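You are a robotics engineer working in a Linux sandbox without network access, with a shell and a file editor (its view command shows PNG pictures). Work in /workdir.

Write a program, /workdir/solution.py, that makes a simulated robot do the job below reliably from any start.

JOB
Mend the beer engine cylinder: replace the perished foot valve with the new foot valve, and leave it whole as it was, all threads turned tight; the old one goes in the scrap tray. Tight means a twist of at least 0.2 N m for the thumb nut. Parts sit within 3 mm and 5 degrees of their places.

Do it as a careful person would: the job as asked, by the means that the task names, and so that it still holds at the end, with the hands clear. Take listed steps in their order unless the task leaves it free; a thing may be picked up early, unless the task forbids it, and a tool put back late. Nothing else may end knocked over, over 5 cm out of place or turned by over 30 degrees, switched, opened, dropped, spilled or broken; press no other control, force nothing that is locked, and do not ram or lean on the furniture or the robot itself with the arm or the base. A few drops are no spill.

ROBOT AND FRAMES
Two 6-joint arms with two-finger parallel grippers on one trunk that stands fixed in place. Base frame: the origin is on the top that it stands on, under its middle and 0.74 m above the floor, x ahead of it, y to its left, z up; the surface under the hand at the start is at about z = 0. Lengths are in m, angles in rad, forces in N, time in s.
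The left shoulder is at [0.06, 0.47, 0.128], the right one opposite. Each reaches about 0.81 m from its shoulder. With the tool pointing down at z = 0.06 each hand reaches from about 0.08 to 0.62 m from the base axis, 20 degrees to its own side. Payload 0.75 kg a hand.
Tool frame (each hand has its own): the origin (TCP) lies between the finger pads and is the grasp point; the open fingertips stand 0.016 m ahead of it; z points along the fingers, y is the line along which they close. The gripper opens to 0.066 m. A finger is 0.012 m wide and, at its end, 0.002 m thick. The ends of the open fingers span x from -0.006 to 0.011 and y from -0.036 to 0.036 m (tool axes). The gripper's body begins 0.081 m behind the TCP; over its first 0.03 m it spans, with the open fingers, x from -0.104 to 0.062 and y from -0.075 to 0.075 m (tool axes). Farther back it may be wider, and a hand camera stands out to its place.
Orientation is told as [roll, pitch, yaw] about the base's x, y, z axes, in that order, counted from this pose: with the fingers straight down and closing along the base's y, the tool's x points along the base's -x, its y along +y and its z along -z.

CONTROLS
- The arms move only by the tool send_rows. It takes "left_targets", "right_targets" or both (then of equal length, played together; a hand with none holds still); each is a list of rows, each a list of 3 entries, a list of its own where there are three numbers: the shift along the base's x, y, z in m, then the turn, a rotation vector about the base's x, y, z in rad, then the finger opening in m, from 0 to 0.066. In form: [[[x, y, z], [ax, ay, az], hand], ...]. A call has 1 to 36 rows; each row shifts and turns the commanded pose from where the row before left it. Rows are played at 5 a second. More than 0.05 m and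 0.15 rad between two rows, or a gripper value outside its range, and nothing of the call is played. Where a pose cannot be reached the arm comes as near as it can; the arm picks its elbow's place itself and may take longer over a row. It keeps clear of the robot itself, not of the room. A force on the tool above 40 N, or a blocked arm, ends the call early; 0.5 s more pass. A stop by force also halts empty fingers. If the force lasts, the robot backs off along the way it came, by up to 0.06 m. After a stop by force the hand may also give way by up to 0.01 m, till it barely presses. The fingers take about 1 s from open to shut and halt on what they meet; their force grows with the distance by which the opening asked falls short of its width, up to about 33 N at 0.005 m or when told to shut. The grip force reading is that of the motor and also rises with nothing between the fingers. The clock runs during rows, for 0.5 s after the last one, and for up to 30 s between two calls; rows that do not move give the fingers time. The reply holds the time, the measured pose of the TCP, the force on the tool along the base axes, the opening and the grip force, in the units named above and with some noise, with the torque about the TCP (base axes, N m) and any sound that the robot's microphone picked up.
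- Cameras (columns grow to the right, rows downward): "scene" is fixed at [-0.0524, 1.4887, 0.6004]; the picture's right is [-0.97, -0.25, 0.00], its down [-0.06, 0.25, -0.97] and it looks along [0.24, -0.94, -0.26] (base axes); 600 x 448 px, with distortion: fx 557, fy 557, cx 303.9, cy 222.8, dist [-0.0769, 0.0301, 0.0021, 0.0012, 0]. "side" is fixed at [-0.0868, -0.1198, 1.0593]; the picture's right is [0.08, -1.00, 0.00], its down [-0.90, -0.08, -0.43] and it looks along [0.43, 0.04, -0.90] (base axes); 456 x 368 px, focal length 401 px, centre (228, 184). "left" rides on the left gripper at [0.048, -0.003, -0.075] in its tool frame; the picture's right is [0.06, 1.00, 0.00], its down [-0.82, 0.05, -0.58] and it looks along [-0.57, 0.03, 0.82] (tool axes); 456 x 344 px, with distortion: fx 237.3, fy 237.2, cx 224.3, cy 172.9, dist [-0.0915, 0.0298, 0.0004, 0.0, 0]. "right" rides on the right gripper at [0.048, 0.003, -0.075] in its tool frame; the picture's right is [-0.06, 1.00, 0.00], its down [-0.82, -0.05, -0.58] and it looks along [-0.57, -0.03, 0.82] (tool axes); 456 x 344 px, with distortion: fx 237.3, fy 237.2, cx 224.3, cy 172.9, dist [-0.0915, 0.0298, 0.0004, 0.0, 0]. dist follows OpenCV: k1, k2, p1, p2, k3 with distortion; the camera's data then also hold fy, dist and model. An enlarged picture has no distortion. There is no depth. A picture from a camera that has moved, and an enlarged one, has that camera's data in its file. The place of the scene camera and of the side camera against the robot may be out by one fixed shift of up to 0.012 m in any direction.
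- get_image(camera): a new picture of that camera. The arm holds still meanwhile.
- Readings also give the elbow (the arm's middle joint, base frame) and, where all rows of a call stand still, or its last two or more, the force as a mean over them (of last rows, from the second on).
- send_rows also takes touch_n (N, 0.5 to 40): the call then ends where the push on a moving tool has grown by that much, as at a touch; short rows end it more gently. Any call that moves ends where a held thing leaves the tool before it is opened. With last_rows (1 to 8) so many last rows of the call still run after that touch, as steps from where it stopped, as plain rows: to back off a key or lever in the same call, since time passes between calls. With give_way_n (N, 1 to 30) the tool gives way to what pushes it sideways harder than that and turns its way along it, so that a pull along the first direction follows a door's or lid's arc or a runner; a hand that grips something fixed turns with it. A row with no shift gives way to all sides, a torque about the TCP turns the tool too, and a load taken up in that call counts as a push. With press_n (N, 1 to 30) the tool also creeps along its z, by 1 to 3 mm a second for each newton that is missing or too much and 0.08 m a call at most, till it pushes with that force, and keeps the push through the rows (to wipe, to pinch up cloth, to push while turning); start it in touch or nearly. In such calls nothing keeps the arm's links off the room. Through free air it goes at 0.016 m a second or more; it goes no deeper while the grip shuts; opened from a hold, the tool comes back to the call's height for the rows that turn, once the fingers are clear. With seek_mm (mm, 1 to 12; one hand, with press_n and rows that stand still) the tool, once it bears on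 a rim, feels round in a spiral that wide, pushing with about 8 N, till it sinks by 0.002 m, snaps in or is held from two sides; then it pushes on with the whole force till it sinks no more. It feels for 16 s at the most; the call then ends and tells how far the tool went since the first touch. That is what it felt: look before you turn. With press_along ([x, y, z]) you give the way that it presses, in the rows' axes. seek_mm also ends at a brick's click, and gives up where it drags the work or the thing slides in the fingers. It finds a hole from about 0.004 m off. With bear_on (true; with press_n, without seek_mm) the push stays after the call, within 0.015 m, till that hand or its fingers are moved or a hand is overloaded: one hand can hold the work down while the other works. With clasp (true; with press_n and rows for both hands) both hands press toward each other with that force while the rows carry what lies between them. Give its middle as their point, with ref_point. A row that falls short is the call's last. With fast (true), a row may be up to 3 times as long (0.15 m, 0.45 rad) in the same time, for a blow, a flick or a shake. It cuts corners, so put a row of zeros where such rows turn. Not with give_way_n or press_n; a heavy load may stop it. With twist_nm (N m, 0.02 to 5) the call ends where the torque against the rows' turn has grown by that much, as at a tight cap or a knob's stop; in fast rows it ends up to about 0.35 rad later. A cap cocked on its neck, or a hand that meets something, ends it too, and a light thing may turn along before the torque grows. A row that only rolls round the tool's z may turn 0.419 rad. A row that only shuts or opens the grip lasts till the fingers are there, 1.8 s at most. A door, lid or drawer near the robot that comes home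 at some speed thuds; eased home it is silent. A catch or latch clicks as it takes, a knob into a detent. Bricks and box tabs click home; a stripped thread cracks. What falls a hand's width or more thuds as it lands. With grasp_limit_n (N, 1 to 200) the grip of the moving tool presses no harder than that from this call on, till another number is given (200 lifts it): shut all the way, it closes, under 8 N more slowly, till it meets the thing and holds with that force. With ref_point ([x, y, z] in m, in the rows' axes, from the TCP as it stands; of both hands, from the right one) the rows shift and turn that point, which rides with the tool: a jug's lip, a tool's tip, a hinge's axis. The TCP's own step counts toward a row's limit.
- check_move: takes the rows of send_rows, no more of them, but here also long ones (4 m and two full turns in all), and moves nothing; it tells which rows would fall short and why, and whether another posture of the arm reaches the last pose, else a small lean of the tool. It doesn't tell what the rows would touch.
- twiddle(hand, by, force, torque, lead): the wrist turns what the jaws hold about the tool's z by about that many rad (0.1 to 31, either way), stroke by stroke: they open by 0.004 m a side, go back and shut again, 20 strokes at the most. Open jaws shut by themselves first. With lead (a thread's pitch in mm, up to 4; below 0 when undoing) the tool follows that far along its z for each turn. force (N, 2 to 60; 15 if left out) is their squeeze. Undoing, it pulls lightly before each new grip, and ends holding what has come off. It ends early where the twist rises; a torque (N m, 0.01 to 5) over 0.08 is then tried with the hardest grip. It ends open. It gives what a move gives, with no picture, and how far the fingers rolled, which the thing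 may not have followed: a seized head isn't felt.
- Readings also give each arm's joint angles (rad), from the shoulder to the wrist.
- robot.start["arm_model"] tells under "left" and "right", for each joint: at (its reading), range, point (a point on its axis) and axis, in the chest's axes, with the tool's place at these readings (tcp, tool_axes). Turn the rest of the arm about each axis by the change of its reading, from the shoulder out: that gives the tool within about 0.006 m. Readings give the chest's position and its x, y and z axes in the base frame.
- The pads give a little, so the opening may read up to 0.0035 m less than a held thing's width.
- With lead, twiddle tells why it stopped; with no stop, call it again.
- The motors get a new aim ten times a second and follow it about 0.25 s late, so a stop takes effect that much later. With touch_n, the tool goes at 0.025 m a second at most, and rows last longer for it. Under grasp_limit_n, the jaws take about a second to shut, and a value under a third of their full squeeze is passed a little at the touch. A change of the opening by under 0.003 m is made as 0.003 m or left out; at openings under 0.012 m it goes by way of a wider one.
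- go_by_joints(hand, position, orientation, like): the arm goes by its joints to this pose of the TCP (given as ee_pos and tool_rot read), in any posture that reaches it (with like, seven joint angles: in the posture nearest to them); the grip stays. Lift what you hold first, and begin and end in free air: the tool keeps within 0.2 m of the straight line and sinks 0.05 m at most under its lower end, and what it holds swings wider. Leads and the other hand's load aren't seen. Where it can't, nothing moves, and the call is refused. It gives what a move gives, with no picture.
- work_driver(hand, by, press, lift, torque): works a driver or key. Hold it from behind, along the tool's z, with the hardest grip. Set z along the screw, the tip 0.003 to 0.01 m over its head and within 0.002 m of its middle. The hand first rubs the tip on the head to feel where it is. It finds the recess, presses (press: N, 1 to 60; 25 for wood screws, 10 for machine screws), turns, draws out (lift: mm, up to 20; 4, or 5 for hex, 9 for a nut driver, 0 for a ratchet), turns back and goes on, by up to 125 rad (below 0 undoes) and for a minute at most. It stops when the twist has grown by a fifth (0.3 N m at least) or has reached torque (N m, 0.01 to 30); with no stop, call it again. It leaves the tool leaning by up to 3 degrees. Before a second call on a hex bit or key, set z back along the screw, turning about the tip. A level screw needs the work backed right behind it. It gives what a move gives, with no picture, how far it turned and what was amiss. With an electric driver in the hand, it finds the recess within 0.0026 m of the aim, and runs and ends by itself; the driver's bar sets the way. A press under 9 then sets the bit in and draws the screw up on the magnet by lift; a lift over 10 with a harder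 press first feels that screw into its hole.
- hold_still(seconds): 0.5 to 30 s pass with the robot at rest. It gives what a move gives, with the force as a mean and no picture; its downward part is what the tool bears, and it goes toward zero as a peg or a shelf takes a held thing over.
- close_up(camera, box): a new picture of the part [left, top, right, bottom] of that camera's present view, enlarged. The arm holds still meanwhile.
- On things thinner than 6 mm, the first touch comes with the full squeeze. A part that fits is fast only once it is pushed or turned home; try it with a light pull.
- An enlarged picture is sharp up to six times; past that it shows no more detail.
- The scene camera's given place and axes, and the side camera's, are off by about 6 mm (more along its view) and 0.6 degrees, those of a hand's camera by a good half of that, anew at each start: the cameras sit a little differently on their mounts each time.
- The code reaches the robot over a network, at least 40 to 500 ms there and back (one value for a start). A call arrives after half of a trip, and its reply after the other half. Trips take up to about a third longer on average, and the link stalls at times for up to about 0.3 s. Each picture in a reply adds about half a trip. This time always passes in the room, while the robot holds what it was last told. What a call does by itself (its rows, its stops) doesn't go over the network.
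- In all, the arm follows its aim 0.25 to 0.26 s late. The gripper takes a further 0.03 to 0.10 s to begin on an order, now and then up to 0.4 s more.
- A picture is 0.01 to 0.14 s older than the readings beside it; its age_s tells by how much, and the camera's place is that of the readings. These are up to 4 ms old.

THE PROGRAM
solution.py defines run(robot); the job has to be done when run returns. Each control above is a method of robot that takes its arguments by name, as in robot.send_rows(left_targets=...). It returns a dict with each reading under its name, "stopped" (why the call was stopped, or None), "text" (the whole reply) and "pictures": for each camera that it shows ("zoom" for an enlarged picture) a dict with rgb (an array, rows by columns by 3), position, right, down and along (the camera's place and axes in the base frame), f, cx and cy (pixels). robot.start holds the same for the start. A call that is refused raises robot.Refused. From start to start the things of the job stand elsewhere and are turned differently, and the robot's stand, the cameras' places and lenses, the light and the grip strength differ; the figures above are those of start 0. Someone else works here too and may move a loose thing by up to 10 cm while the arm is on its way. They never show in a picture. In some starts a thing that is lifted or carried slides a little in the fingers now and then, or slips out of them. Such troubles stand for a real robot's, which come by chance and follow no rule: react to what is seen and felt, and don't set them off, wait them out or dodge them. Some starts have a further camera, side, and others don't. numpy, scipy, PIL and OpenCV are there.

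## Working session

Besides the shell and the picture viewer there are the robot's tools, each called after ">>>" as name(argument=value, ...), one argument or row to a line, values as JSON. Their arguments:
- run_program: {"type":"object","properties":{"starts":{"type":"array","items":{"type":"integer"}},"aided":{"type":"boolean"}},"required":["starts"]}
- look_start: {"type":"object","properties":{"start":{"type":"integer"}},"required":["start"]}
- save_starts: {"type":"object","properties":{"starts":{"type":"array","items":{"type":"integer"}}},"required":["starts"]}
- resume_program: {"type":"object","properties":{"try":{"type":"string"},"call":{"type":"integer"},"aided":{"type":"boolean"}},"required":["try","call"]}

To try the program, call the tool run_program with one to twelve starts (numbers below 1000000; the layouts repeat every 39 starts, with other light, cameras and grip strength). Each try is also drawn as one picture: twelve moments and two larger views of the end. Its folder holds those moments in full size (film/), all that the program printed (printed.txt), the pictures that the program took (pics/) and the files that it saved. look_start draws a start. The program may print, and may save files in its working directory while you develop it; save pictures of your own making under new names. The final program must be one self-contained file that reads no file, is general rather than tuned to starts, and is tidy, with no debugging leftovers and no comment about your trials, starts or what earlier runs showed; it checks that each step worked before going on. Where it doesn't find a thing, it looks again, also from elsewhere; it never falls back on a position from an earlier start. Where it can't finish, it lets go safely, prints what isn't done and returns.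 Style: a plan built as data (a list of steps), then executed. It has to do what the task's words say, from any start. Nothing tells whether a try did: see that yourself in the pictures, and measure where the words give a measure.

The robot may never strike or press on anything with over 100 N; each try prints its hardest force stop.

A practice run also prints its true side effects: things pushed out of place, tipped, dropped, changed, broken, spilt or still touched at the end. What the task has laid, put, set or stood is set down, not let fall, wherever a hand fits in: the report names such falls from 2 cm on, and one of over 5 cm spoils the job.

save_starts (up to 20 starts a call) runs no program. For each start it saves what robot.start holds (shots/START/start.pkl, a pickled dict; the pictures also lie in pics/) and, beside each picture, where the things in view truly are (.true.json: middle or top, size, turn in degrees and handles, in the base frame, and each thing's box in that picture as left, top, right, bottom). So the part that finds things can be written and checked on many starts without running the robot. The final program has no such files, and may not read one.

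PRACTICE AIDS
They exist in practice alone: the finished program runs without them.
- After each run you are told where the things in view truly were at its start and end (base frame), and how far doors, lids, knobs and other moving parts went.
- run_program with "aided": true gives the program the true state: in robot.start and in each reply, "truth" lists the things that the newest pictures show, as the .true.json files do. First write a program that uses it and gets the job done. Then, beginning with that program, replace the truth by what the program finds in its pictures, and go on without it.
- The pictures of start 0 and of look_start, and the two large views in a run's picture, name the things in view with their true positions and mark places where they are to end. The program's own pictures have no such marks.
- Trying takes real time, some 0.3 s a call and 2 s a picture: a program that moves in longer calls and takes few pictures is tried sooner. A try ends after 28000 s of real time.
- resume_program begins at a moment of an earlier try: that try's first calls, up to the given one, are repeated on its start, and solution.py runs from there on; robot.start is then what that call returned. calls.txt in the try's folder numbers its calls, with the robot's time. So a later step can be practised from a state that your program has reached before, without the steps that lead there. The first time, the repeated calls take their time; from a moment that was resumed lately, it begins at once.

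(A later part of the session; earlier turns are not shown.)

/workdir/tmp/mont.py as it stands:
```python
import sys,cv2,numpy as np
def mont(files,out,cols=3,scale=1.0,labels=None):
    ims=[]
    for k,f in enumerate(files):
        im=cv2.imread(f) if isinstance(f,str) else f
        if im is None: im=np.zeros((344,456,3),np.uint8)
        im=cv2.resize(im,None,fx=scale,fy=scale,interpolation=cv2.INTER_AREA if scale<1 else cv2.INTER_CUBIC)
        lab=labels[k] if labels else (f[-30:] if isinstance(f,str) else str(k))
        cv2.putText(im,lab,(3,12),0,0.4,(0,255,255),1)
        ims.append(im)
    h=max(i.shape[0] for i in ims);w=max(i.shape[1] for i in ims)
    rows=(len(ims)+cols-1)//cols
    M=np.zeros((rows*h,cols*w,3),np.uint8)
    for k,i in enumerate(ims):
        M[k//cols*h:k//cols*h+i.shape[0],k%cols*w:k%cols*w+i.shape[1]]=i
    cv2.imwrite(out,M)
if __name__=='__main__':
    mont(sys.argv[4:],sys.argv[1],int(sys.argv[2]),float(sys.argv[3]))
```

```bash
cd /workdir && cat src/h_work.py src/i_plan.py
```

```text
# ---------------------------------------------------------------- the work

SWING = 2.8
FREE_NUT = 0.171
TIGHT = 0.3
OFF_NUT = NUT.width + 0.01
PECKS = [(0, 0)] + [0.00055 * np.sqrt(k) * np.array([np.cos(2.4 * k), np.sin(2.4 * k)]) for k in range(16)]


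class Grip(NamedTuple):
    """A way to take a part: its pose on the bench and in the tool, its width there, and the opening to come with."""

    place: np.ndarray
    hold: np.ndarray
    width: float
    opening: float


class Fitter:
    """The steps of the job; each may be begun again after a trouble."""

    def __init__(self, robot):
        self.arm, self.bench = Arm(robot), Bench()
        self.hand = Hand(self.arm, self.bench)
        self.look = Lookout(self.hand)

    def survey(self):
        """Find the cylinder, calibrate the arm on it, and find the other things."""
        arm, bench, look = self.arm, self.bench, self.look
        if not arm.cal.sights:
            look.find_cylinder()
        bench.note("base", np.eye(4))
        for name in ["old valve", "cage"] + OUTSIDE:
            bench.note(name, SEATS[name])
        sights = 0
        for turn, lean in SIDES:
            bench.note("arm's foot", pose(arm.waist))
            bench.note("mast", inv(arm.cal.base))
            if sights < 4 and look.stand_off(UP * 0.05, turn, lean, 0.34):
                sights += look.sight()
        if sights < 3:
            raise Trouble("the cylinder was not made out from enough sides")
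        look.sweep(["leaflet", "tray", "new valve"])
        look.find("tray")
        if not any(look.sight_fingers() for _ in look.views(self.clear_place("cage"), 0.25)):
            raise Trouble("the fingers were not made out")

    def clear_place(self, name, elbow_room=0.0):
        """A place to stand a part, which has just been seen to be free."""
        seen = None
        for x, y in SWEEP:
            place = self.bench.free_place(name, self.arm.waist, elbow_room)
            if place is not None and seen is not None and np.linalg.norm(place - seen) < 0.05:
                return place
            seen = np.array([x, y, 0]) if place is None else place
            if any(self.look.views(seen)):
                self.look.glance()
        if place is None:
            raise Trouble(f"there is no free place for the {name}")
        return place

    def best_grip(self, name, grips, least=CELL):
        """Of grips with one opening, each with its penalty, the one that is easiest to get at, or None."""
        bench = self.bench
        beside = [other for other in bench.things if other == name or bench.on_cylinder(name) and bench.on_cylinder(other)]
        options = [(grip.place @ inv(grip.hold), penalty, grip) for grip, penalty in grips]
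        return self.hand.choose(options, grips[0][0].opening, beside, least) if grips else None

    def proper_grip(self, name):
        """The grip on an upright part with which it can be seated, or None."""
        part, T = KINDS[name], self.bench.things[name]
        if tilt_of(T) > UPRIGHT:
            return None
        seated = self.bench.on_cylinder(name)
        poses = [standing(*T[:3, 3], angle * DEG + (0 if seated else yaw_of(T)))
                 for angle in (part.seat_spins if seated else part.spins)]
        return self.best_grip(name, [(Grip(T, part.hold, part.width, wide_for(part.width)), 0.6 * (seated and k > 0))
                                     for k, T in enumerate(poses)])

    def slanted_grips(self, name, width, frames, opening):
        """Grips across a part in any pose, with penalties; the best let it be set down the most upright."""
        hand, part, T = self.hand, KINDS[name], self.bench.things[name]
        level, grips = 0.002 - part.depth(T) if part.depth(T) < -0.002 else 0.0, []
        for frame, slant, flip in product(frames, np.arange(0, 360, 6) * DEG, (0, np.pi)):
            tool = T @ frame @ pitched(slant) @ pose(axes=tool_axes(flip)) @ pose(-PADS - (0.003, 0, 0))
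            if tilt_of(tool) > np.pi - MOST_LEAN and (lift := hand.off_bench(tool, opening, level)) < 0.004:
                for lift in (lift, 0.005):
                    hold = inv(raised(tool, lift)) @ T
                    rest = part.rest_for(hold)
                    lean = np.pi - min(tilt_of(tool), tilt_of(rest @ inv(hold)))
                    if lean < MOST_LEAN + DEG and hand.off_bench(rest @ inv(hold), opening) < 0.006:
                        askew = abs(tool[2, 1]) + abs(hold[1, 2]) * np.hypot(*hold[1, :2])
                        grips.append((Grip(T, hold, width, opening), 2 * lean + 3 * tilt_of(rest) + 3 * askew + 300 * lift))
        return grips

    def any_grip(self, name):
        """A grip on a part as it lies, or None; where there is little room, the fingers open no wider than they must."""
        spans = KINDS[name].spans(self.bench.things[name])
        for wide, (width, frames) in product((True, False), spans):
            opening, least = (wide_for(width), CELL) if wide else (min(width + 0.008, OPEN), CELL / 4)
            if grip := self.best_grip(name, self.slanted_grips(name, width, frames, opening), least):
                return grip
        return None

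    def take(self, name, grip_for):
        """Grip a part and lift it clear; grip_for gives the way to do so from where it is."""
        arm, bench, hand, look = self.arm, self.bench, self.hand, self.look
        for _ in range(4):
            grip = grip_for(name)
            if grip is None:
                raise Trouble(f"the hand has no room at the {name}")
            T, hold, width, opening = grip
            bench.note(name, T)
            above = hand.hover(T @ inv(hold), wide_for(width), 0.02)
            hand.travel(above, wide_for(width))
            if bench.on_cylinder(name):
                look.sight()
            if look.confirm(name):
                break
        else:
            raise Trouble(f"the {name} does not stay where it is seen")
        if not close(arm.tool, above, 0.015, 0.1):
            hand.travel(above, wide_for(width))
        arm.asked = opening
        goal = bench.things[name] @ inv(hold)
        goal = raised(goal, hand.off_bench(goal, opening))
        arm.descend(goal)
        dev_show(self, "grip at", goal)  #D
        hand.shut(name, width)
        arm.go(raised(arm.tool, 0.015), 0.03, touching=True)
        hand.rise()

    def set_down(self, places, opening):
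        """Set the held part down in the best of some poses, each with its penalty."""
        hand, name, options = self.hand, self.hand.held, []
        for T, penalty in places:
            short = hand.off_bench(T @ inv(hand.hold), opening)
            if short < 0.012:
                options.append((raised(T, short) @ inv(hand.hold), penalty + 100 * short, raised(T, short)))
        T = hand.choose(options, opening)
        if T is None:
            raise Trouble(f"the hand has no room to set the {name} down")
        hand.travel(hand.hover(T @ inv(hand.hold), opening, 0.02))
        hold = hand.hold
        if self.look.regard_load() and tilt_of(inv(hold) @ hand.hold) > 8 * DEG:
            raise Trouble(f"the {name} has swung in the fingers")
        self.lower(T)
        hand.let_go(opening)
        hand.rise()

    def lower(self, T):
        """Bring the held part straight down till it just bears on what is under it at T."""
        arm, goal = self.arm, self.hand.tool_for(T)
        if arm.tool[2, 3] > goal[2, 3] + 0.012:
            arm.plumb(raised(goal, 0.007), 0.06)
        arm.go(goal, 0.015, touching=True)
        for _ in range(5):
            height = arm.tool[2, 3]
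            dev_show(self, "lowered", goal)  #D
            arm.rows([np.r_[0, 0, -0.0012, 0, 0, 0]])
            if height - arm.tool[2, 3] < 0.0005:
                break
        dev_show(self, "bears", goal)  #D

    def put_by(self, place):
        """Set the held part down on the bench, as upright as the grip allows, and look how it has come to rest."""
        name = self.hand.held
        rest, outward = KINDS[name].rest_for(self.hand.hold), unit(place - self.arm.waist)
        poses = [standing(*place, angle * DEG) @ rest for angle in ALL_ROUND]
        self.set_down([(T, T[:3, 2] @ outward) for T in poses], wide_for(self.hand.width))
        self.look.confirm(name)

    def take_anyhow(self, name):
        """Pick a part up as it lies."""
        part, bench = KINDS[name], self.bench
        place = apply(bench.things[name], part.middle) * (1, 1, 0)
        if "rack" not in bench.things and any(self.look.views(place)):
            self.look.glance(["rack"], place, 0.1)
        self.take(name, self.any_grip)

    def stand_up(self, name):
        """Have a part stand where the hand has room for the proper grip; one that lies is turned up in stages."""
        for _ in range(8):
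            if self.proper_grip(name):
                return
            place = self.clear_place(name, 0.05)
            self.take_anyhow(name)
            self.put_by(place)
        raise Trouble(f"the {name} does not stand")

    def fetch(self, name):
        """Take a part in the proper grip."""
        self.stand_up(name)
        self.take(name, self.proper_grip)

    def park(self, name):
        """Have a part stand on the bench, out of the way of the work."""
        self.stand_up(name)
        if np.hypot(*self.bench.things[name][:2, 3]) < 0.08 + 0.05 * KINDS[name].tall:
            place = self.clear_place(name)
            self.fetch(name)
            self.put_by(place)

    def in_tray(self, name):
        """Look whether a part lies in the scrap tray."""
        bench, look = self.bench, self.look
        loose = self.hand.held != name and not bench.on_cylinder(name)
        expected = loose and bench.in_tray(name)
        any(look.views(bench.things["tray"][:3, 3]))
        look.confirm("tray")
        if expected and not look.tray_is_empty():
            return True
        if loose:
            look.confirm(name)
        return loose and bench.in_tray(name)

    def scrap(self, name):
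        """Have a part lie in the scrap tray."""
        hand, part = self.hand, KINDS[name]
        if self.in_tray(name):
            return
        if self.proper_grip(name):
            self.fetch(name)
        else:
            self.take_anyhow(name)
        self.in_tray(name)
        tray = self.bench.things["tray"]
        tools = [(spin(self.arm.heading(tray[:3, 3])) @ pitched(-lean * DEG) @ pose(axes=tool_axes(yaw * DEG)), lean / 8)
                 for lean in (0, 12, 24) for yaw in ALL_ROUND[::2]]
        self.set_down([(pose(apply(tray, (x, 0, 0.004))) @ part.resting(tool @ hand.hold), penalty + 40 * abs(x))
                       for x in (0, 0.02, -0.02) for tool, penalty in tools], hand.width + 0.012)
        if not self.in_tray(name):
            raise Trouble(f"the {name} is not in the tray")

    def check_load(self):
        if not self.look.regard_load():
            raise Trouble(f"the {self.hand.held} was not made out in the fingers")

    def enter(self, T, gate, host):
        """Feed the held part, upright as at T, into a close fit; where it stays on the rim, try beside."""
        arm, hand = self.arm, self.hand
        top = self.bench.things[host]
        centre = T[:2, 3] + 0.5 * apply(top, UP * (gate - top[2, 3]))[:2]
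        for attempt, aside in enumerate(PECKS):
            above = pose((*(centre + aside), gate + 0.003), T[:3, :3])
            arm.plumb(hand.tool_for(raised(above, 0.001)), 0.02 if attempt else 0.06)
            if attempt % 6 == 2 or (not attempt and gate == max(KINDS[hand.held].gates)):
                self.look.regard_load()
                self.look.sight()
            goal, foot = hand.tool_for(above), hand.hold[:3, 3]
            arm.settle(goal, 0.0004, foot, 0.02)
            dev_show(self, f"gate {gate} try {attempt}", goal, foot)  #D
            for _ in range(4):
                height = apply(arm.tool, foot)[2]
                arm.go(raised(goal, height - above[2, 3] - 0.0035), 0.01, touching=True)
                dev_show(self, "  in?", goal, foot)  #D
                if apply(arm.tool, foot)[2] < gate - 0.0025:
                    return
                if height < gate + 0.0015 and apply(arm.tool, foot)[2] > height - 0.001:
                    break
        raise Trouble(f"the {hand.held} does not go in")

    def seat(self, name):
        """Put a part in its place on the cylinder."""
        bench, hand, part = self.bench, self.hand, KINDS[name]
        self.fetch(name)
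        seats = [(SEATS[name] @ spin(angle * DEG), 2.0 * bool(angle)) for angle in part.seat_spins]
        T = hand.choose([(hand.tool_for(T), penalty, T) for T, penalty in seats], wide_for(part.width),
                        [n for n in bench.things if bench.on_cylinder(n)])
        if T is None:
            raise Trouble(f"the hand has no room at the {name}'s seat")
        hand.travel(hand.hover(hand.tool_for(T), wide_for(part.width)))
        self.check_load()
        for gate, host in part.gates.items():
            self.enter(T, gate, host)
        self.lower(T)
        hand.let_go(wide_for(part.width))
        hand.rise()
        self.look.sight()
        self.look.confirm(name)
        self.check_seat(name)

    def check_seat(self, name, most_tilt=3 * DEG):
        T = self.bench.things[name]
        if not by_seat(name, T, 0.0028) or T[2, 3] > SEATS[name][2, 3] + 0.0025 or tilt_of(T) > most_tilt:
            raise Trouble(f"the {name} does not sit in its place")

    def wind(self, end):
        """Turn the open fingers to one end of the wrist's swing."""
        self.arm.roll(self.arm.q[5] - end)

    def nut_grip(self, T):
        """The tool's pose, at its present yaw, with a nut at T on its axis."""
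        return pose(T[:3, 3] + UP * NUT.tip, tool_axes(tool_angles(self.arm.tool)[0])) @ pose((-NUT.aside, 0, -TIP_Z))

    def over_rod(self, name, opening=None):
        """Bring the hand over a nut's rod, ready for pure turns of the wrist."""
        place = SEATS[name][:3, 3] + UP * 0.03
        self.hand.travel(self.hand.hover(pose(place, tool_axes(self.arm.heading(place))), wide_for(NUT.width), 0.025), opening)
        self.arm.take_aim()

    def comes_up(self):
        """Pull lightly on what is in the fingers; returns whether it follows."""
        arm = self.arm
        height, force = arm.tool[2, 3], arm.reply["left_ft_force"][2]
        for _ in range(5):
            arm.rows([np.r_[UP * 0.004, 0, 0, 0]])
            log("   pull", mm(arm.tool[2, 3] - height), arm.reply["left_ft_force"][2] - force)  #D
            if arm.reply["left_ft_force"][2] < force - 10:
                break
            if arm.tool[2, 3] > height + 0.003:
                return True
        return False

    def unscrew(self, name):
        """Spin a nut off its rod and stand it on the bench."""
        arm, bench, hand, look = self.arm, self.bench, self.hand, self.look
        if not bench.on_cylinder(name):
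            return self.park(name)
        place = self.clear_place(name)
        self.over_rod(name, OFF_NUT)
        look.sight()
        look.landmark = BASE.solids
        look.confirm(name)
        for _ in range(14):
            self.wind(-SWING)
            T = bench.things[name]
            arm.descend(self.nut_grip(T), 0.001)
            hand.shut(name, NUT.width)
            arm.roll(-2 * SWING, 0.0015)
            dev_show(self, "stroke", self.nut_grip(T))  #D
            if T[2, 3] > FREE_NUT - 0.0015 and self.comes_up():
                return self.put_by(place)
            hand.let_go(OFF_NUT)
            bench.note(name, raised(T, min(PITCH * SWING / np.pi, FREE_NUT - T[2, 3])))
        raise Trouble(f"the {name} does not come off")

    def start_nut(self, name):
        """Put a nut on its rod and turn it till the thread takes."""
        arm, hand = self.arm, self.hand
        if not self.on_rod(self.bench.things[name]):
            self.fetch(name)
            self.over_rod(name)
            self.wind(SWING)
            self.check_load()
            T = standing(*SEATS[name][:2, 3], FREE_NUT, yaw_of(arm.tool @ hand.hold))
            self.enter(T, ROD_TOP, "base")
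            self.lower(T)
            arm.roll(2 * SWING, -PITCH, twist_nm=TIGHT)
            hand.let_go(OFF_NUT)

    def on_rod(self, T):
        return np.hypot(T[0, 3], abs(T[1, 3]) - ROD_Y) < 0.004 and 0.15 < T[2, 3] < ROD_TOP - 0.002

    def stroke(self, name, angle, rate=0.41):
        """Turn a nut down its rod, or up it by a negative angle; returns whether it came tight."""
        arm, T = self.arm, self.bench.things[name]
        self.wind(angle / 2)
        arm.descend(self.nut_grip(T), 0.001)
        self.hand.shut(name, NUT.width)
        tight = arm.roll(angle, -PITCH * angle / (2 * np.pi), rate, twist_nm=TIGHT if angle > 0 else 4 * TIGHT)
        dev_show(self, f"stroke {angle:.1f}", self.nut_grip(T))  #D
        tight = tight and by_seat(name, arm.tool @ self.hand.hold, 0.0065)
        self.hand.let_go(OFF_NUT)
        self.bench.note(name, raised(T, -PITCH * (angle / 2 - arm.q[5]) / (2 * np.pi)))
        return tight

    def height_of(self, name):
        """Look how far a nut stands above its seat; endless if it is not on its rod."""
        self.over_rod(name, OFF_NUT)
        self.look.confirm(name)
        log("   height", name, mm((self.bench.things[name] - SEATS[name])[2, 3]), dev_truth("nut", "cover"))  #D
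        return (self.bench.things[name] - SEATS[name])[2, 3] if self.on_rod(self.bench.things[name]) else np.inf

    def run_down(self, name):
        """Have a nut on its rod, all but touching the cover, which one tight nut alone would tip."""
        for _ in range(7):
            self.start_nut(name)
            height = self.height_of(name)
            if -0.0008 < height < 0.001:
                return
            if height < np.inf:
                angle = 2 * np.pi * (height - (0.0009 if height > 0.0025 else 0.0004)) / PITCH
                count = int(np.ceil(abs(angle) / (2 * SWING)))
                if any(self.stroke(name, angle / count) for _ in range(count)) and self.height_of(name) > 0.002:
                    self.stroke(name, -2 * SWING)
                    raise Trouble(f"the {name} binds on its rod")
        raise Trouble(f"the {name} does not run down")

    def tighten(self, *nuts):
        """Turn the nuts by turns, a little at a time to keep the cover level, till each stays tight."""
        in_a_row = 0
        for name in nuts * 10:
            if abs(self.height_of(name)) > 0.002:
                in_a_row = 0
                for nut in sorted(nuts, key=self.height_of):
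                    self.run_down(nut)
            else:
                in_a_row = in_a_row + 1 if self.stroke(name, 3.0, 0.1) else 0
            if in_a_row > len(nuts):
                return
        raise Trouble("the nuts do not come tight")

    def inspect(self):
        """Look whether the cylinder is whole as it was."""
        self.look.landmark = CYLINDER.solids
        if not any(self.look.sight() and self.look.fit("cover", [SEATS["cover"]]) for _ in self.look.views(UP * 0.08, 0.34)):
            raise Trouble("the cylinder does not look whole")
        self.check_seat("cover", 1.6 * DEG)

    def withdraw(self):
        """Leave the hand open and high above the bench, near the arm's foot."""
        heading = self.arm.heading(np.zeros(3)) + 30 * DEG
        self.hand.travel(standing(*self.arm.waist[:2], 0.3, heading) @ pose((0.22, 0, 0), TOOL_DOWN), OPEN)

    def free_hand(self):
        """After a trouble: give up a part that has left the fingers or is fast on its rod, and set any other down."""
        arm, hand, name = self.arm, self.hand, self.hand.held
        if name:
            arm.grip(0)
            if arm.opening < hand.width / 2:
                log("   DROPPED", name, mm((arm.tool @ hand.hold)[:3, 3]))  #D
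                hand.let_go(0.0)
                self.bench.forget(name)
            elif self.on_rod(arm.tool @ hand.hold):
                hand.let_go(wide_for(NUT.width))
        elif not arm.asked:
            arm.grip(min(arm.opening + 0.012, OPEN))
        hand.rise()
        if hand.held:
            self.put_by(self.clear_place(name, 0.05))

    def recover(self):
        """Get ready to begin a step again, and find what has been lost."""
        self.free_hand()
        for name in self.look.missing(self.bench.last):
            self.look.find(name)

    def give_up(self):
        """Set down what is in the hand, search no more, and take the hand clear."""
        self.bench.last = dict(self.bench.things)
        self.free_hand()
        self.withdraw()


# ---------------------------------------------------------------- the plan

PLAN = [
    (Fitter.survey, (), "find the things"),
    (Fitter.stand_up, ("new valve",), "stand the new valve upright"),
    (Fitter.unscrew, ("left nut",), "take off the left nut"),
    (Fitter.unscrew, ("right nut",), "take off the right nut"),
    (Fitter.park, ("cover",), "take off the cover"),
    (Fitter.park, ("piston",), "take out the piston"),
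    (Fitter.park, ("barrel",), "take off the barrel"),
    (Fitter.park, ("cage",), "take out the valve cage"),
    (Fitter.scrap, ("old valve",), "put the perished valve in the scrap tray"),
    (Fitter.seat, ("new valve",), "fit the new valve"),
    (Fitter.seat, ("cage",), "put back the valve cage"),
    (Fitter.seat, ("barrel",), "put back the barrel"),
    (Fitter.seat, ("piston",), "put back the piston"),
    (Fitter.seat, ("cover",), "put back the cover"),
    (Fitter.run_down, ("left nut",), "run the left nut down"),
    (Fitter.run_down, ("right nut",), "run the right nut down"),
    (Fitter.tighten, ("right nut", "left nut"), "tighten the nuts"),
    (Fitter.inspect, (), "make sure that the cylinder is whole"),
    (Fitter.scrap, ("old valve",), "make sure that the perished valve is in the scrap tray"),
    (Fitter.withdraw, (), "take the hand clear"),
]
ATTEMPTS = 8


def carry_out(fitter, step, arguments, purpose):
    """Do one step, beginning it again after a trouble; returns whether it got done."""
    for attempt in range(ATTEMPTS):
        try:
            if attempt:
                fitter.recover()
            step(fitter, *arguments)
            return True
        except Trouble as trouble:
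            print(f"Trouble while trying to {purpose}: {trouble}")
            dev_trouble(fitter, trouble)  #D
    return False


def run(robot):
    fitter, first = dev_begin(robot)  #D
    fitter = Fitter(robot)  #F
    for number, (step, arguments, purpose) in enumerate(PLAN):
        if number < first: continue  #D
        if dev_step(fitter, number, purpose): return  #D
        if not carry_out(fitter, step, arguments, purpose):
            carry_out(fitter, Fitter.give_up, (), "let go safely")
            print("Not done: " + "; ".join(purpose for _, _, purpose in PLAN[number:]))
            return
    print("The cylinder is whole again with its new valve, and the old one is in the scrap tray.")
```

```bash
cd /workdir && sed -n 105,175p src/b_view.py; ls tmp | head -100; cat tmp/mk.sh tmp/lib.sh tmp/ed.py tmp/final.sh
```

```text
def drawn(view, points, tangents, T):
    """Where edge points lie in the picture, and their normals there."""
    pixels = view.project(apply(T, points))
    along = unit(view.project(apply(T, points + 1e-4 * tangents)) - pixels)
    return pixels, along[:, ::-1] * (1, -1)


def leverage(view, points, normals, T):
    """Pixels that each edge point moves along its normal for a small step of the thing."""
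    moves = np.array([np.broadcast_to(e, points.shape) for e in np.eye(3)] + [np.cross(e, points) for e in np.eye(3)])
    change = view.project(apply(T, points + 1e-5 * moves)) - view.project(apply(T, points))
    return (change * normals).sum(-1).T / 1e-5


def nearest_edges(view, pixels, normals, reach, blur):
    """For each point, how far along its normal the likeliest edge lies and how clear that edge is (0 to 1)."""
    offsets = np.arange(-reach - 1, reach + 1.01, 0.5)
    profile = view.contrast(pixels[:, None] + offsets[None, :, None] * normals[:, None], normals[:, None], blur)
    mid = profile[:, 1:-1]
    peak = (mid > profile[:, :-2]) & (mid >= profile[:, 2:])
    clear = mid ** 2 / (mid ** 2 + 0.035 ** 2)
    merit = peak * clear * mid ** 0.3 * np.exp(-0.5 * (offsets[1:-1] / (0.6 * reach)) ** 2)
    rows, best = np.arange(len(pixels)), merit.argmax(1)
    a, b, c = (profile[rows, best + k] for k in range(3))
    shift = offsets[best + 1] + 0.25 * (a - c) / np.minimum(a - 2 * b + c, -1e-9)
    found = merit[rows, best] > 0
    return np.where(found, shift, 0), clear[rows, best] * found


@dataclass
class Fit:
    """A thing's pose in the camera's axes and what the picture tells of it.

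    Of its count edge points this share met an edge, and of those that run in the worst direction the least share.
    """

    T: np.ndarray
    info: np.ndarray
    share: float = 0.0
    least: float = 0.0
    count: int = 0


def refine(view, solids, T, prior, spread, others, reaches):
    """Pull a thing's edges onto the picture's; prior and its covariance spread hold what the picture leaves open."""
    stiff = np.linalg.inv(spread)
    for reach in reaches:
        points, tangents = outline(view, solids, T, others)
        if len(points) < 12:
            return Fit(T, np.zeros((6, 6)))
        pixels, normals = drawn(view, points, tangents, T)
        shift, clear = nearest_edges(view, pixels, normals, reach, 1.3 if reach > 3 else 0.8)
        J = leverage(view, points, normals, T)
        off, step = step_between(T, prior), np.zeros(6)
        worth = min(1.0, 60 / len(points)) / 0.5 ** 2
        for width in (reach * 0.7, reach * 0.45, reach * 0.33, reach * 0.33):
            weight = clear * worth / (1 + ((shift - J @ step) / width) ** 2) ** 2
            info = J.T @ (J * weight[:, None])
            step = np.linalg.solve(info + stiff, J.T @ (weight * shift) + stiff @ off)
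        T = nudged(T, step)
    met = clear * np.exp(-0.5 * ((shift - J @ step) / 0.8) ** 2)
    shares = np.linalg.eigvals(np.linalg.solve(normals.T @ normals + 0.1 * np.eye(2), (normals.T * met) @ normals))
    return Fit(T, info, met.mean(), shares.real.min(), len(points))


def slide(view, T, pixels, normals, reach, keep):
    """The best few turns of the camera, by up to reach pixels, that lay a thing's edges on the picture's."""
    grid = np.arange(-np.ceil(reach / 2), np.ceil(reach / 2) + 1) * 2
    shifts = np.stack(np.meshgrid(grid, grid), -1).reshape(-1, 2)
    strength = view.contrast(pixels[:, None] + shifts[None], normals[:, None], 2.0 if reach > 12 else 1.3)
    score = (strength ** 2 / (strength ** 2 + 0.05 ** 2)).mean(0).reshape(len(grid), -1).astype(np.float32)
_lib.py
af.sh
cmp.py
dev.py
dev0.py
dims.py
drop.py
e1.py
e10.py
e11.py
e12.py
e13.py
e14.py
e15.py
e16.py
e17.py
e18.py
e19.py
e2.py
e20.py
e21.py
e22.py
e23.py
e3.py
e30.py
e31.py
e32.py
e33.py
e4.py
e5.py
e6.py
e7.py
e8.py
e9.py
ed.py
final.sh
fits.pkl
lg.sh
lib.sh
m.png
m2.png
mA.txt
mB.txt
mk.sh
mock.py
mock0.png
mock1.png
mock11.png
mock21.png
mock25.png
mock30.png
mont.py
o1
o2
o_barrel0.png
o_cage0.png
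o_cage1.png
o_cover0.png
o_cover1.png
o_nut0.png
o_nut1.png
o_piston0.png
o_piston1.png
o_valve0.png
o_valve1.png
plot.py
poses.pkl
s1.py
st.py
summ.py
t1.py
t10.py
t11.py
t12.py
t13.py
t14.py
t15.py
t16.py
t17.py
t18.py
t19.py
t2.py
t20.py
t21.py
t22.py
t23.py
t24.py
t25.py
t26.py
t27.py
t28.py
t29.py
t3.py
t30.py
t31.py
t32.py
t33.py
t34.py
t35.py
t36.py
# dev build: sh tmp/mk.sh 'python lines appended'
( cat src/*.py | grep -v '#F$'; cat tmp/dev.py; echo "$1"; [ -n "$2" ] && cat $2 ) > solution.py; python3 -m py_compile solution.py
( cat src/*.py | grep -v '#F$'; cat tmp/dev.py; echo "import sys; sys.path.insert(0,'/workdir/tmp'); LOG[0]=sys.stdout; DEV['pics']=False; from mont import mont"; cat $1 ) > tmp/_lib$$.py; f=tmp/_lib$$.py; shift; python3 $f "$@"; rm $f
def sub(p,a,b,n=1):
    p='src/'+p+'.py' if '/' not in p else p
    s=open(p).read(); assert s.count(a)>=1,(p,a); open(p,'w').write(s.replace(a,b) if n==0 else s.replace(a,b,n))
def cut(p,a,z,b):
    p='src/'+p+'.py' if '/' not in p else p
    s=open(p).read(); i=s.index(a); j=s.index(z,i) if z else len(s); open(p,'w').write(s[:i]+b+s[j:])
cat src/*.py | grep -v '#D$' | sed 's/  #F$//' > solution.py; python3 -m py_compile solution.py
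```

```bash
cd /workdir && cat tmp/t44.py tmp/st.py; cat tmp/dev*.py 2>/dev/null | head -150; ls runs/039_start18 | head -30
```

```text
out=[]
for i,p in enumerate(['039_start18/036','039_start18/041','039_start30/031','039_start18/038','039_start18/039','038_start8/124']):
    v,k=loadview(f'/workdir/runs/{p}_glance.pkl'); im=v.rgb[:,:,::-1].copy()
    t=np.linalg.norm(v.tint-k['wood'],axis=-1)>0.17; s=np.linalg.norm(v.slope(1.0),axis=-1)>0.13
    im[t,0]=200; im[s,1]=255; cv2.imwrite(f'/tmp/s{i}.png',im); out.append(f'/tmp/s{i}.png')
os.system('python3 tmp/mont.py tmp/m.png 3 0.9 '+' '.join(out))
class Fake:
    Refused=KeyError
def load_fitter(run,step):
    d=pickle.load(open(f'/workdir/runs/{run}/S{step:02d}.state','rb')); r=Fake(); r.start={**d['start'],'pictures':{'left':d['lens']}}
    f=Fitter(r); a=f.arm; a.__dict__.update(d['arm']); a.cal.__dict__.update(d['cal'])
    f.bench.things=d['things']; f.bench.last=dict(d['things']); f.bench.bare=d['bare']; f.look.wood=d['wood']; f.look.eye.mounts=d['mounts']; return f
import pickle, os, time, traceback
np.set_printoptions(precision=4,suppress=True,linewidth=170)
LOG=[None]; DEV={'n':0,'pics':True}
def log(*a):
    if LOG[0] is None: LOG[0]=open('log.txt','w')
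    print(*a,file=LOG[0],flush=True)
def mm(v): return (np.array(v)*1000).round(1)
def dg(v): return np.degrees(v).round(1)
def overlay(view,items,others=(),scale=1.0):
    im=cv2.resize(np.ascontiguousarray(view.rgb[:,:,::-1]),None,fx=scale,fy=scale,interpolation=cv2.INTER_CUBIC)
    for k,(solids,T) in enumerate(items):
        P,t=outline(view,solids,T,list(others),6.0)
        for u in view.project(apply(T,P)) if len(P) else []:
            cv2.circle(im,tuple(((u+0.5)*scale-0.5).round().astype(int)),1,[(0,255,0),(255,0,255),(255,255,0),(0,0,255)][k%4],-1)
    return im
def plainview(view): return {a:b for a,b in view.__dict__.items() if a not in('slopes','tint')}
def loadview(path):
    d,k=pickle.load(open(path,'rb')); v=object.__new__(View); v.__dict__.update(d); v.slopes={}; return v,k
def dev_fit(tag,view,solids,T0,fit,others,tool=None,camera=None):
    DEV['n']+=1; n=f"{DEV['n']:03d}_{tag.replace(' ','_')}"
    if tool is not None: st=step_between(inv(T0)@tool,inv(fit.T)@tool); where=''
    elif camera is not None: st=gap_between(camera@T0,camera@fit.T); P=camera@fit.T; where=f'at {mm(P[:3,3])} tilt {dg(tilt_of(P))} yaw {dg(yaw_of(P))}'
    else: st=step_between(T0,fit.T); where=''
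    log(f'  [{n}] share {fit.share:.2f}/{fit.least:.2f} n {fit.count} d {mm(st[:3])} {dg(st[3:])} {where}')
    if DEV['pics']:
        cv2.imwrite(n+'.jpg',overlay(view,[(solids,fit.T)],others))
        f=DEV.get('fitter')
        if f: pickle.dump((plainview(view),dict(T0=T0,T=fit.T,camera=camera,things=dict(f.bench.things),opening=f.arm.opening,mount=f.look.eye.mount,held=f.hand.held,hold=f.hand.hold,wood=f.look.wood,tool=f.arm.tool)),open(n+'.pkl','wb'))
def bench_picture(b):
    im=np.dstack([b.bare*120]*3).astype(np.uint8); r=b.relief(); im[r>0]=np.c_[0*r[r>0],80+r[r>0].clip(0,.25)*700,255+0*r[r>0]]
    return cv2.resize(im[::-1,::-1][20:-40,30:-50],None,fx=1.5,fy=1.5,interpolation=cv2.INTER_NEAREST)
def dev_glance(look,view,camera):
    DEV['n']+=1; n=f"{DEV['n']:03d}_glance"; log(f'  [{n}]')
    if DEV['pics']:
        a=view.rgb[:,:,::-1]; m=bench_picture(look.bench); cv2.imwrite(n+'.jpg',np.hstack([a,cv2.resize(m,(m.shape[1]*a.shape[0]//m.shape[0],a.shape[0]))]))
        pickle.dump((plainview(view),dict(camera=camera,things=dict(look.bench.things),opening=look.arm.opening,mount=look.eye.mount,wood=look.wood,waist=look.arm.waist)),open(n+'.pkl','wb'))
def dev_show(f,tag,goal,point=(0,0,TIP_Z)):
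    a=f.arm; r=a.reply
    log(f"   {tag} t={r['time']:.0f} off {mm(apply(a.tool,point)-apply(goal,point))} {dg(gap_between(goal,a.tool)[3:])} F {r['left_ft_force']} Tz {r['left_wrist_torque'][2]} o {mm(a.opening)} q5 {a.q[5]:.2f}")
def dev_truth(*keys): return [(t['name'],t['centre'][2],t['yaw'],t['tilt']) for t in DEV.get('truth',[]) if any(k in t['name'] for k in keys)]
def dev_trouble(f,t): log('TROUBLE',t,'t',f.arm.reply['time'],'call',DEV['calls'][0],'at',mm(f.arm.tool[:3,3]),[x.name+':'+str(x.lineno) for x in traceback.extract_tb(t.__traceback__)][1:]); DEV['nf']=DEV.get('nf',0)+('not found' in str(t))
class Counted:
    def __init__(s,r,n): s.r=r; s.start=r.start; s.Refused=r.Refused; DEV['calls']=[n]
    def __getattr__(s,k):
        def f(**a):
            DEV['calls'][0]+=1; r=getattr(s.r,k)(**a)
            if 'truth' in r: DEV['truth']=r['truth']
            if DEV['pics'] and 'left_ee_pos' in r:
                with open('trace.pkl','ab') as h: pickle.dump((DEV['calls'][0],k,a,{x:y for x,y in r.items() if x.startswith('left') or x in('time','stopped')},[x.name for x in traceback.extract_stack()][-7:-2]),h)
                for line in r['text'].splitlines():
                    if 'sound' in line or 'heard' in line: log('   SOUND',line)
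            return r
        return f
def save_state(f,name):
    a=f.arm; c=a.cal
    d=dict(start={k:v for k,v in DEV['start'].items() if k!='pictures'},lens=dict(DEV['start']['pictures']['left']),arm={k:getattr(a,k) for k in('asked','aim','play','lag','way')},cal=dict(x=c.x,cov=c.cov,guess=c.guess),
      sights=[(t,l,x.__dict__) for t,l,x in c.sights],fs=[(t,x.__dict__) for t,x in c.finger_sights],things=f.bench.things,bare=f.bench.bare,held=f.hand.held,hold=f.hand.hold,width=f.hand.width,
      wood=f.look.wood,whole=f.look.landmark is CYLINDER.solids,mounts=f.look.eye.mounts,calls=DEV['calls'][0],n=DEV['n'],extra={k:v for k,v in f.__dict__.items() if k not in('arm','bench','hand','look')})
    pickle.dump(d,open(name,'wb'))
def dev_begin(robot):
    if not RESUME:
        DEV['start']=robot.start; f=DEV['fitter']=Fitter(Counted(robot,0)); return f,0
    d=pickle.load(open(f'/workdir/runs/{RESUME[0]}/S{RESUME[1]:02d}.state','rb')); r=Counted(robot,d['calls']); DEV['n']=d['n']
    r.start=DEV['start']={**d['start'],'pictures':{'left':d['lens']}}; f=DEV['fitter']=Fitter(r); a=f.arm
    a.__dict__.update(d['arm']); a.cal.__dict__.update(d['cal']); a.cal.sights=[(t,l,Fit(**x)) for t,l,x in d['sights']]; a.cal.finger_sights=[(t,Fit(**x)) for t,x in d['fs']]
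    f.bench.things=d['things']; f.bench.bare=d['bare']; f.hand.held=d['held']; f.hand.hold=d['hold']; f.hand.width=d.get('width'); f.look.wood=d['wood']; f.look.eye.mounts=d['mounts']; f.__dict__.update(d['extra'])
    if not d['whole']: f.look.landmark=BASE.solids
    a.reply=robot.start
    if 'left_ee_pos' not in a.reply: a.call('hold_still',seconds=0.5)
    return f,RESUME[1]
def dev_step(f,number,purpose):
    log(f"STEP {number} {purpose} t={f.arm.reply['time']:.0f} call {DEV['calls'][0]} cpu {time.process_time():.0f}")
    if number and DEV['pics']: save_state(f,f'S{number:02d}.state')
    if number in HOOKS: return HOOKS[number](f)
    return number==LAST
RESUME=None; LAST=99; HOOKS={}

import pickle
np.set_printoptions(precision=4,suppress=True,linewidth=170)
LOG=open('log.txt','w')
def log(*a): print(*a,file=LOG,flush=True)
def mm(v): return (np.array(v)*1000).round(1)
def dg(v): return np.degrees(v).round(1)
def show(arm,tag=''):
    r=arm.reply; T=inv(arm.cal.base)@arm.tool; y,l=tool_angles(T)
    log(f"{tag} t={r['time']:.0f} p={mm(T[:3,3])} yaw={dg(y)} lean={dg(l)} F={r['left_ft_force']} o={mm(arm.opening)} {r['stopped'] or ''}")
def extra(arm): log('   TEXT:',' | '.join(l for l in arm.reply['text'].split('\n') if not l.startswith(('left_','right_','chest','time'))))
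def truth(r,W,only=("valve","barrel","piston","cover","nut")):
    for t in r.get('truth') or []:
        if any(w in t['name'] for w in only) and 'spindle' not in t['name'] and 'centre' in t: log('     ',t['name'],mm(apply(inv(W),t['centre'])),t['size'],'yaw',t['yaw'],'tilt',t['tilt'])
def peek(arm,name,P=None,half=0.08,cam='scene'):
    v=View(arm.robot.start['pictures'][cam] if cam in arm.robot.start.get('pictures',{}) and 'arm_model' in arm.robot.start else arm.start['pictures'][cam])
    P=apply(arm.tool,(0,0,0.02)) if P is None else P
    c=apply(inv(v.told),P); u=v.project(c)[0]; w=half*v.f[0]/c[2]
    r=arm.robot.close_up(camera=cam,box=[int(max(0,u[0]-1.33*w)),int(max(0,u[1]-w)),int(min(v.width,u[0]+1.33*w)),int(min(v.height,u[1]+w))])
    cv2.imwrite(name+'.png',r['pictures']['zoom']['rgb'][:,:,::-1]); pickle.dump((r['pictures']['zoom'],r.get('truth')),open(name+'.pkl','wb')); return r
def overlay(view,items,others=(),scale=1.5):
    im=cv2.resize(np.ascontiguousarray(view.rgb[:,:,::-1]),None,fx=scale,fy=scale,interpolation=cv2.INTER_CUBIC)
    for k,(solids,T) in enumerate(items):
        P,t=outline(view,solids,T,list(others)+[it for j,it in enumerate(items) if j!=k])
        for u in view.project(apply(T,P)) if len(P) else []:
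            cv2.circle(im,tuple(((u+0.5)*scale-0.5).round().astype(int)),1,[(0,255,0),(255,0,255),(255,255,0),(0,0,255)][k%4],-1)
    return im
def keepview(view,name,**k):
    cv2.imwrite(name+'.png',view.rgb[:,:,::-1]); d={a:b for a,b in view.__dict__.items() if a not in('slopes','hand')}; pickle.dump((d,k),open(name+'.pkl','wb'))
def moved(solids,T):
    import copy
    out=[]
    for s in solids:
        if isinstance(s,Round): out.append(Round(s.radius,s.z0+T[2,3],s.z1+T[2,3],s.bore,s.at+T[:2,3],s.drawn))
        else: out.append(Convex(apply(T,s.corners),s.lines))
    return out
def whole(names): return BASE+[s for n in names for s in moved(SHAPES[n.split()[0]],SEATS[n])]
def sight(arm,eye,names,tag,others=()):
    cal=arm.cal; M=whole(names)
    pts=apply(cal.base,[(x,y,z) for x,y,z in [(a*.045,b*.078,0) for a in(-1,1) for b in(-1,1)]+[(0,b*.063,.18) for b in(-1,1)]])
    v=eye.picture(pts,25 if len(cal.sights)<2 else 8)
    T,J=cal.expect(v.told,v.levers); o=[v.hand]+[(s,inv(eye.mount)@H) for s,H in others]
    f=locate(v,M,T,J@cal.cov@J.T+cal.wobble(T,2),o)
    st=step_between(inv(T)@inv(eye.mount),inv(f.T)@inv(eye.mount))
    log(tag,'sight share',round(f.share,2),f.count,'tool surprise',mm(st[:3]),dg(st[3:]))
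    cv2.imwrite(tag+'_o.png',overlay(v,[(M,f.T)],o))
    if f.share>0.4: cal.sights.append((v.told,v.levers,f)); cal.solve()
    keepview(eye.placed(v),tag,base=cal.base,mount=eye.mount,opening=arm.opening)
    return v
def fingercal(arm,eye,tag):
    cal=arm.cal
    v=eye.picture(apply(arm.tool,[(0.01,s*(arm.opening/2+0.008),z) for s in(-1,1) for z in (0.016,-0.012)]),15)
    T=inv(eye.mount); A=adjoint(inv(T))
    f=locate(v,fingers(arm.opening),T,A@cal.cov[cal.MOUNT,cal.MOUNT]@A.T+cal.wobble(T,.5))
    log(tag,'fingers',round(f.share,2),f.count,mm(step_between(T,f.T)[:3]),dg(step_between(T,f.T)[3:]))
    cv2.imwrite(tag+'_o.png',overlay(v,[(fingers(arm.opening),f.T)]))
    cal.finger_sights.append((eye.nominal,f)); cal.solve()
def look_pose(target,R,dist,lean=18):
    return pose(np.array(target)-R@(np.array([0.048,-0.003,-0.075])+dist*np.array([-np.sin(lean*DEG),0,np.cos(lean*DEG)])),R)
def at(arm,x,y,z,yaw,lean=(0,0)): return arm.cal.base@pose((x,y,z),tool_axes(yaw*DEG,np.array(lean)*DEG))
def save_state(arm,eye,name,**k):
    r=arm.robot; arm.robot=None
    sl=[(eye.lens,eye.lens.slopes)]; eye.lens.slopes={}
    def plain(o):
        if isinstance(o,(Arm,Eye,Chain,Calibration,View,Fit)): return {'__c':type(o).__name__,**{a:plain(b) for a,b in o.__dict__.items() if a not in('arm',)}}
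        if isinstance(o,(list,tuple)): return type(o)(plain(x) for x in o)
        return o
    pickle.dump((plain(arm),plain(eye),k),open(name+'.state','wb')); arm.robot=r; log('STATE',name,'time',arm.reply['time'])
def load_state(robot,path):
    def real(o):
        if isinstance(o,dict) and '__c' in o:
            x=object.__new__(globals()[o['__c']]); x.__dict__.update({a:real(b) for a,b in o.items() if a!='__c'}); return x
        if isinstance(o,(list,tuple)): return type(o)(real(x) for x in o)
        return o
001_sight.jpg
001_sight.pkl
002_sight.jpg
002_sight.pkl
003_sight.jpg
003_sight.pkl
004_sight.jpg
004_sight.pkl
005_sight.jpg
005_sight.pkl
006_leaflet.jpg
006_leaflet.pkl
007_tray.jpg
007_tray.pkl
008_tray.jpg
008_tray.pkl
009_tray.jpg
009_tray.pkl
010_glance.jpg
010_glance.pkl
011_tray.jpg
011_tray.pkl
012_tray.jpg
012_tray.pkl
013_glance.jpg
013_glance.pkl
014_glance.jpg
014_glance.pkl
015_glance.jpg
015_glance.pkl
```

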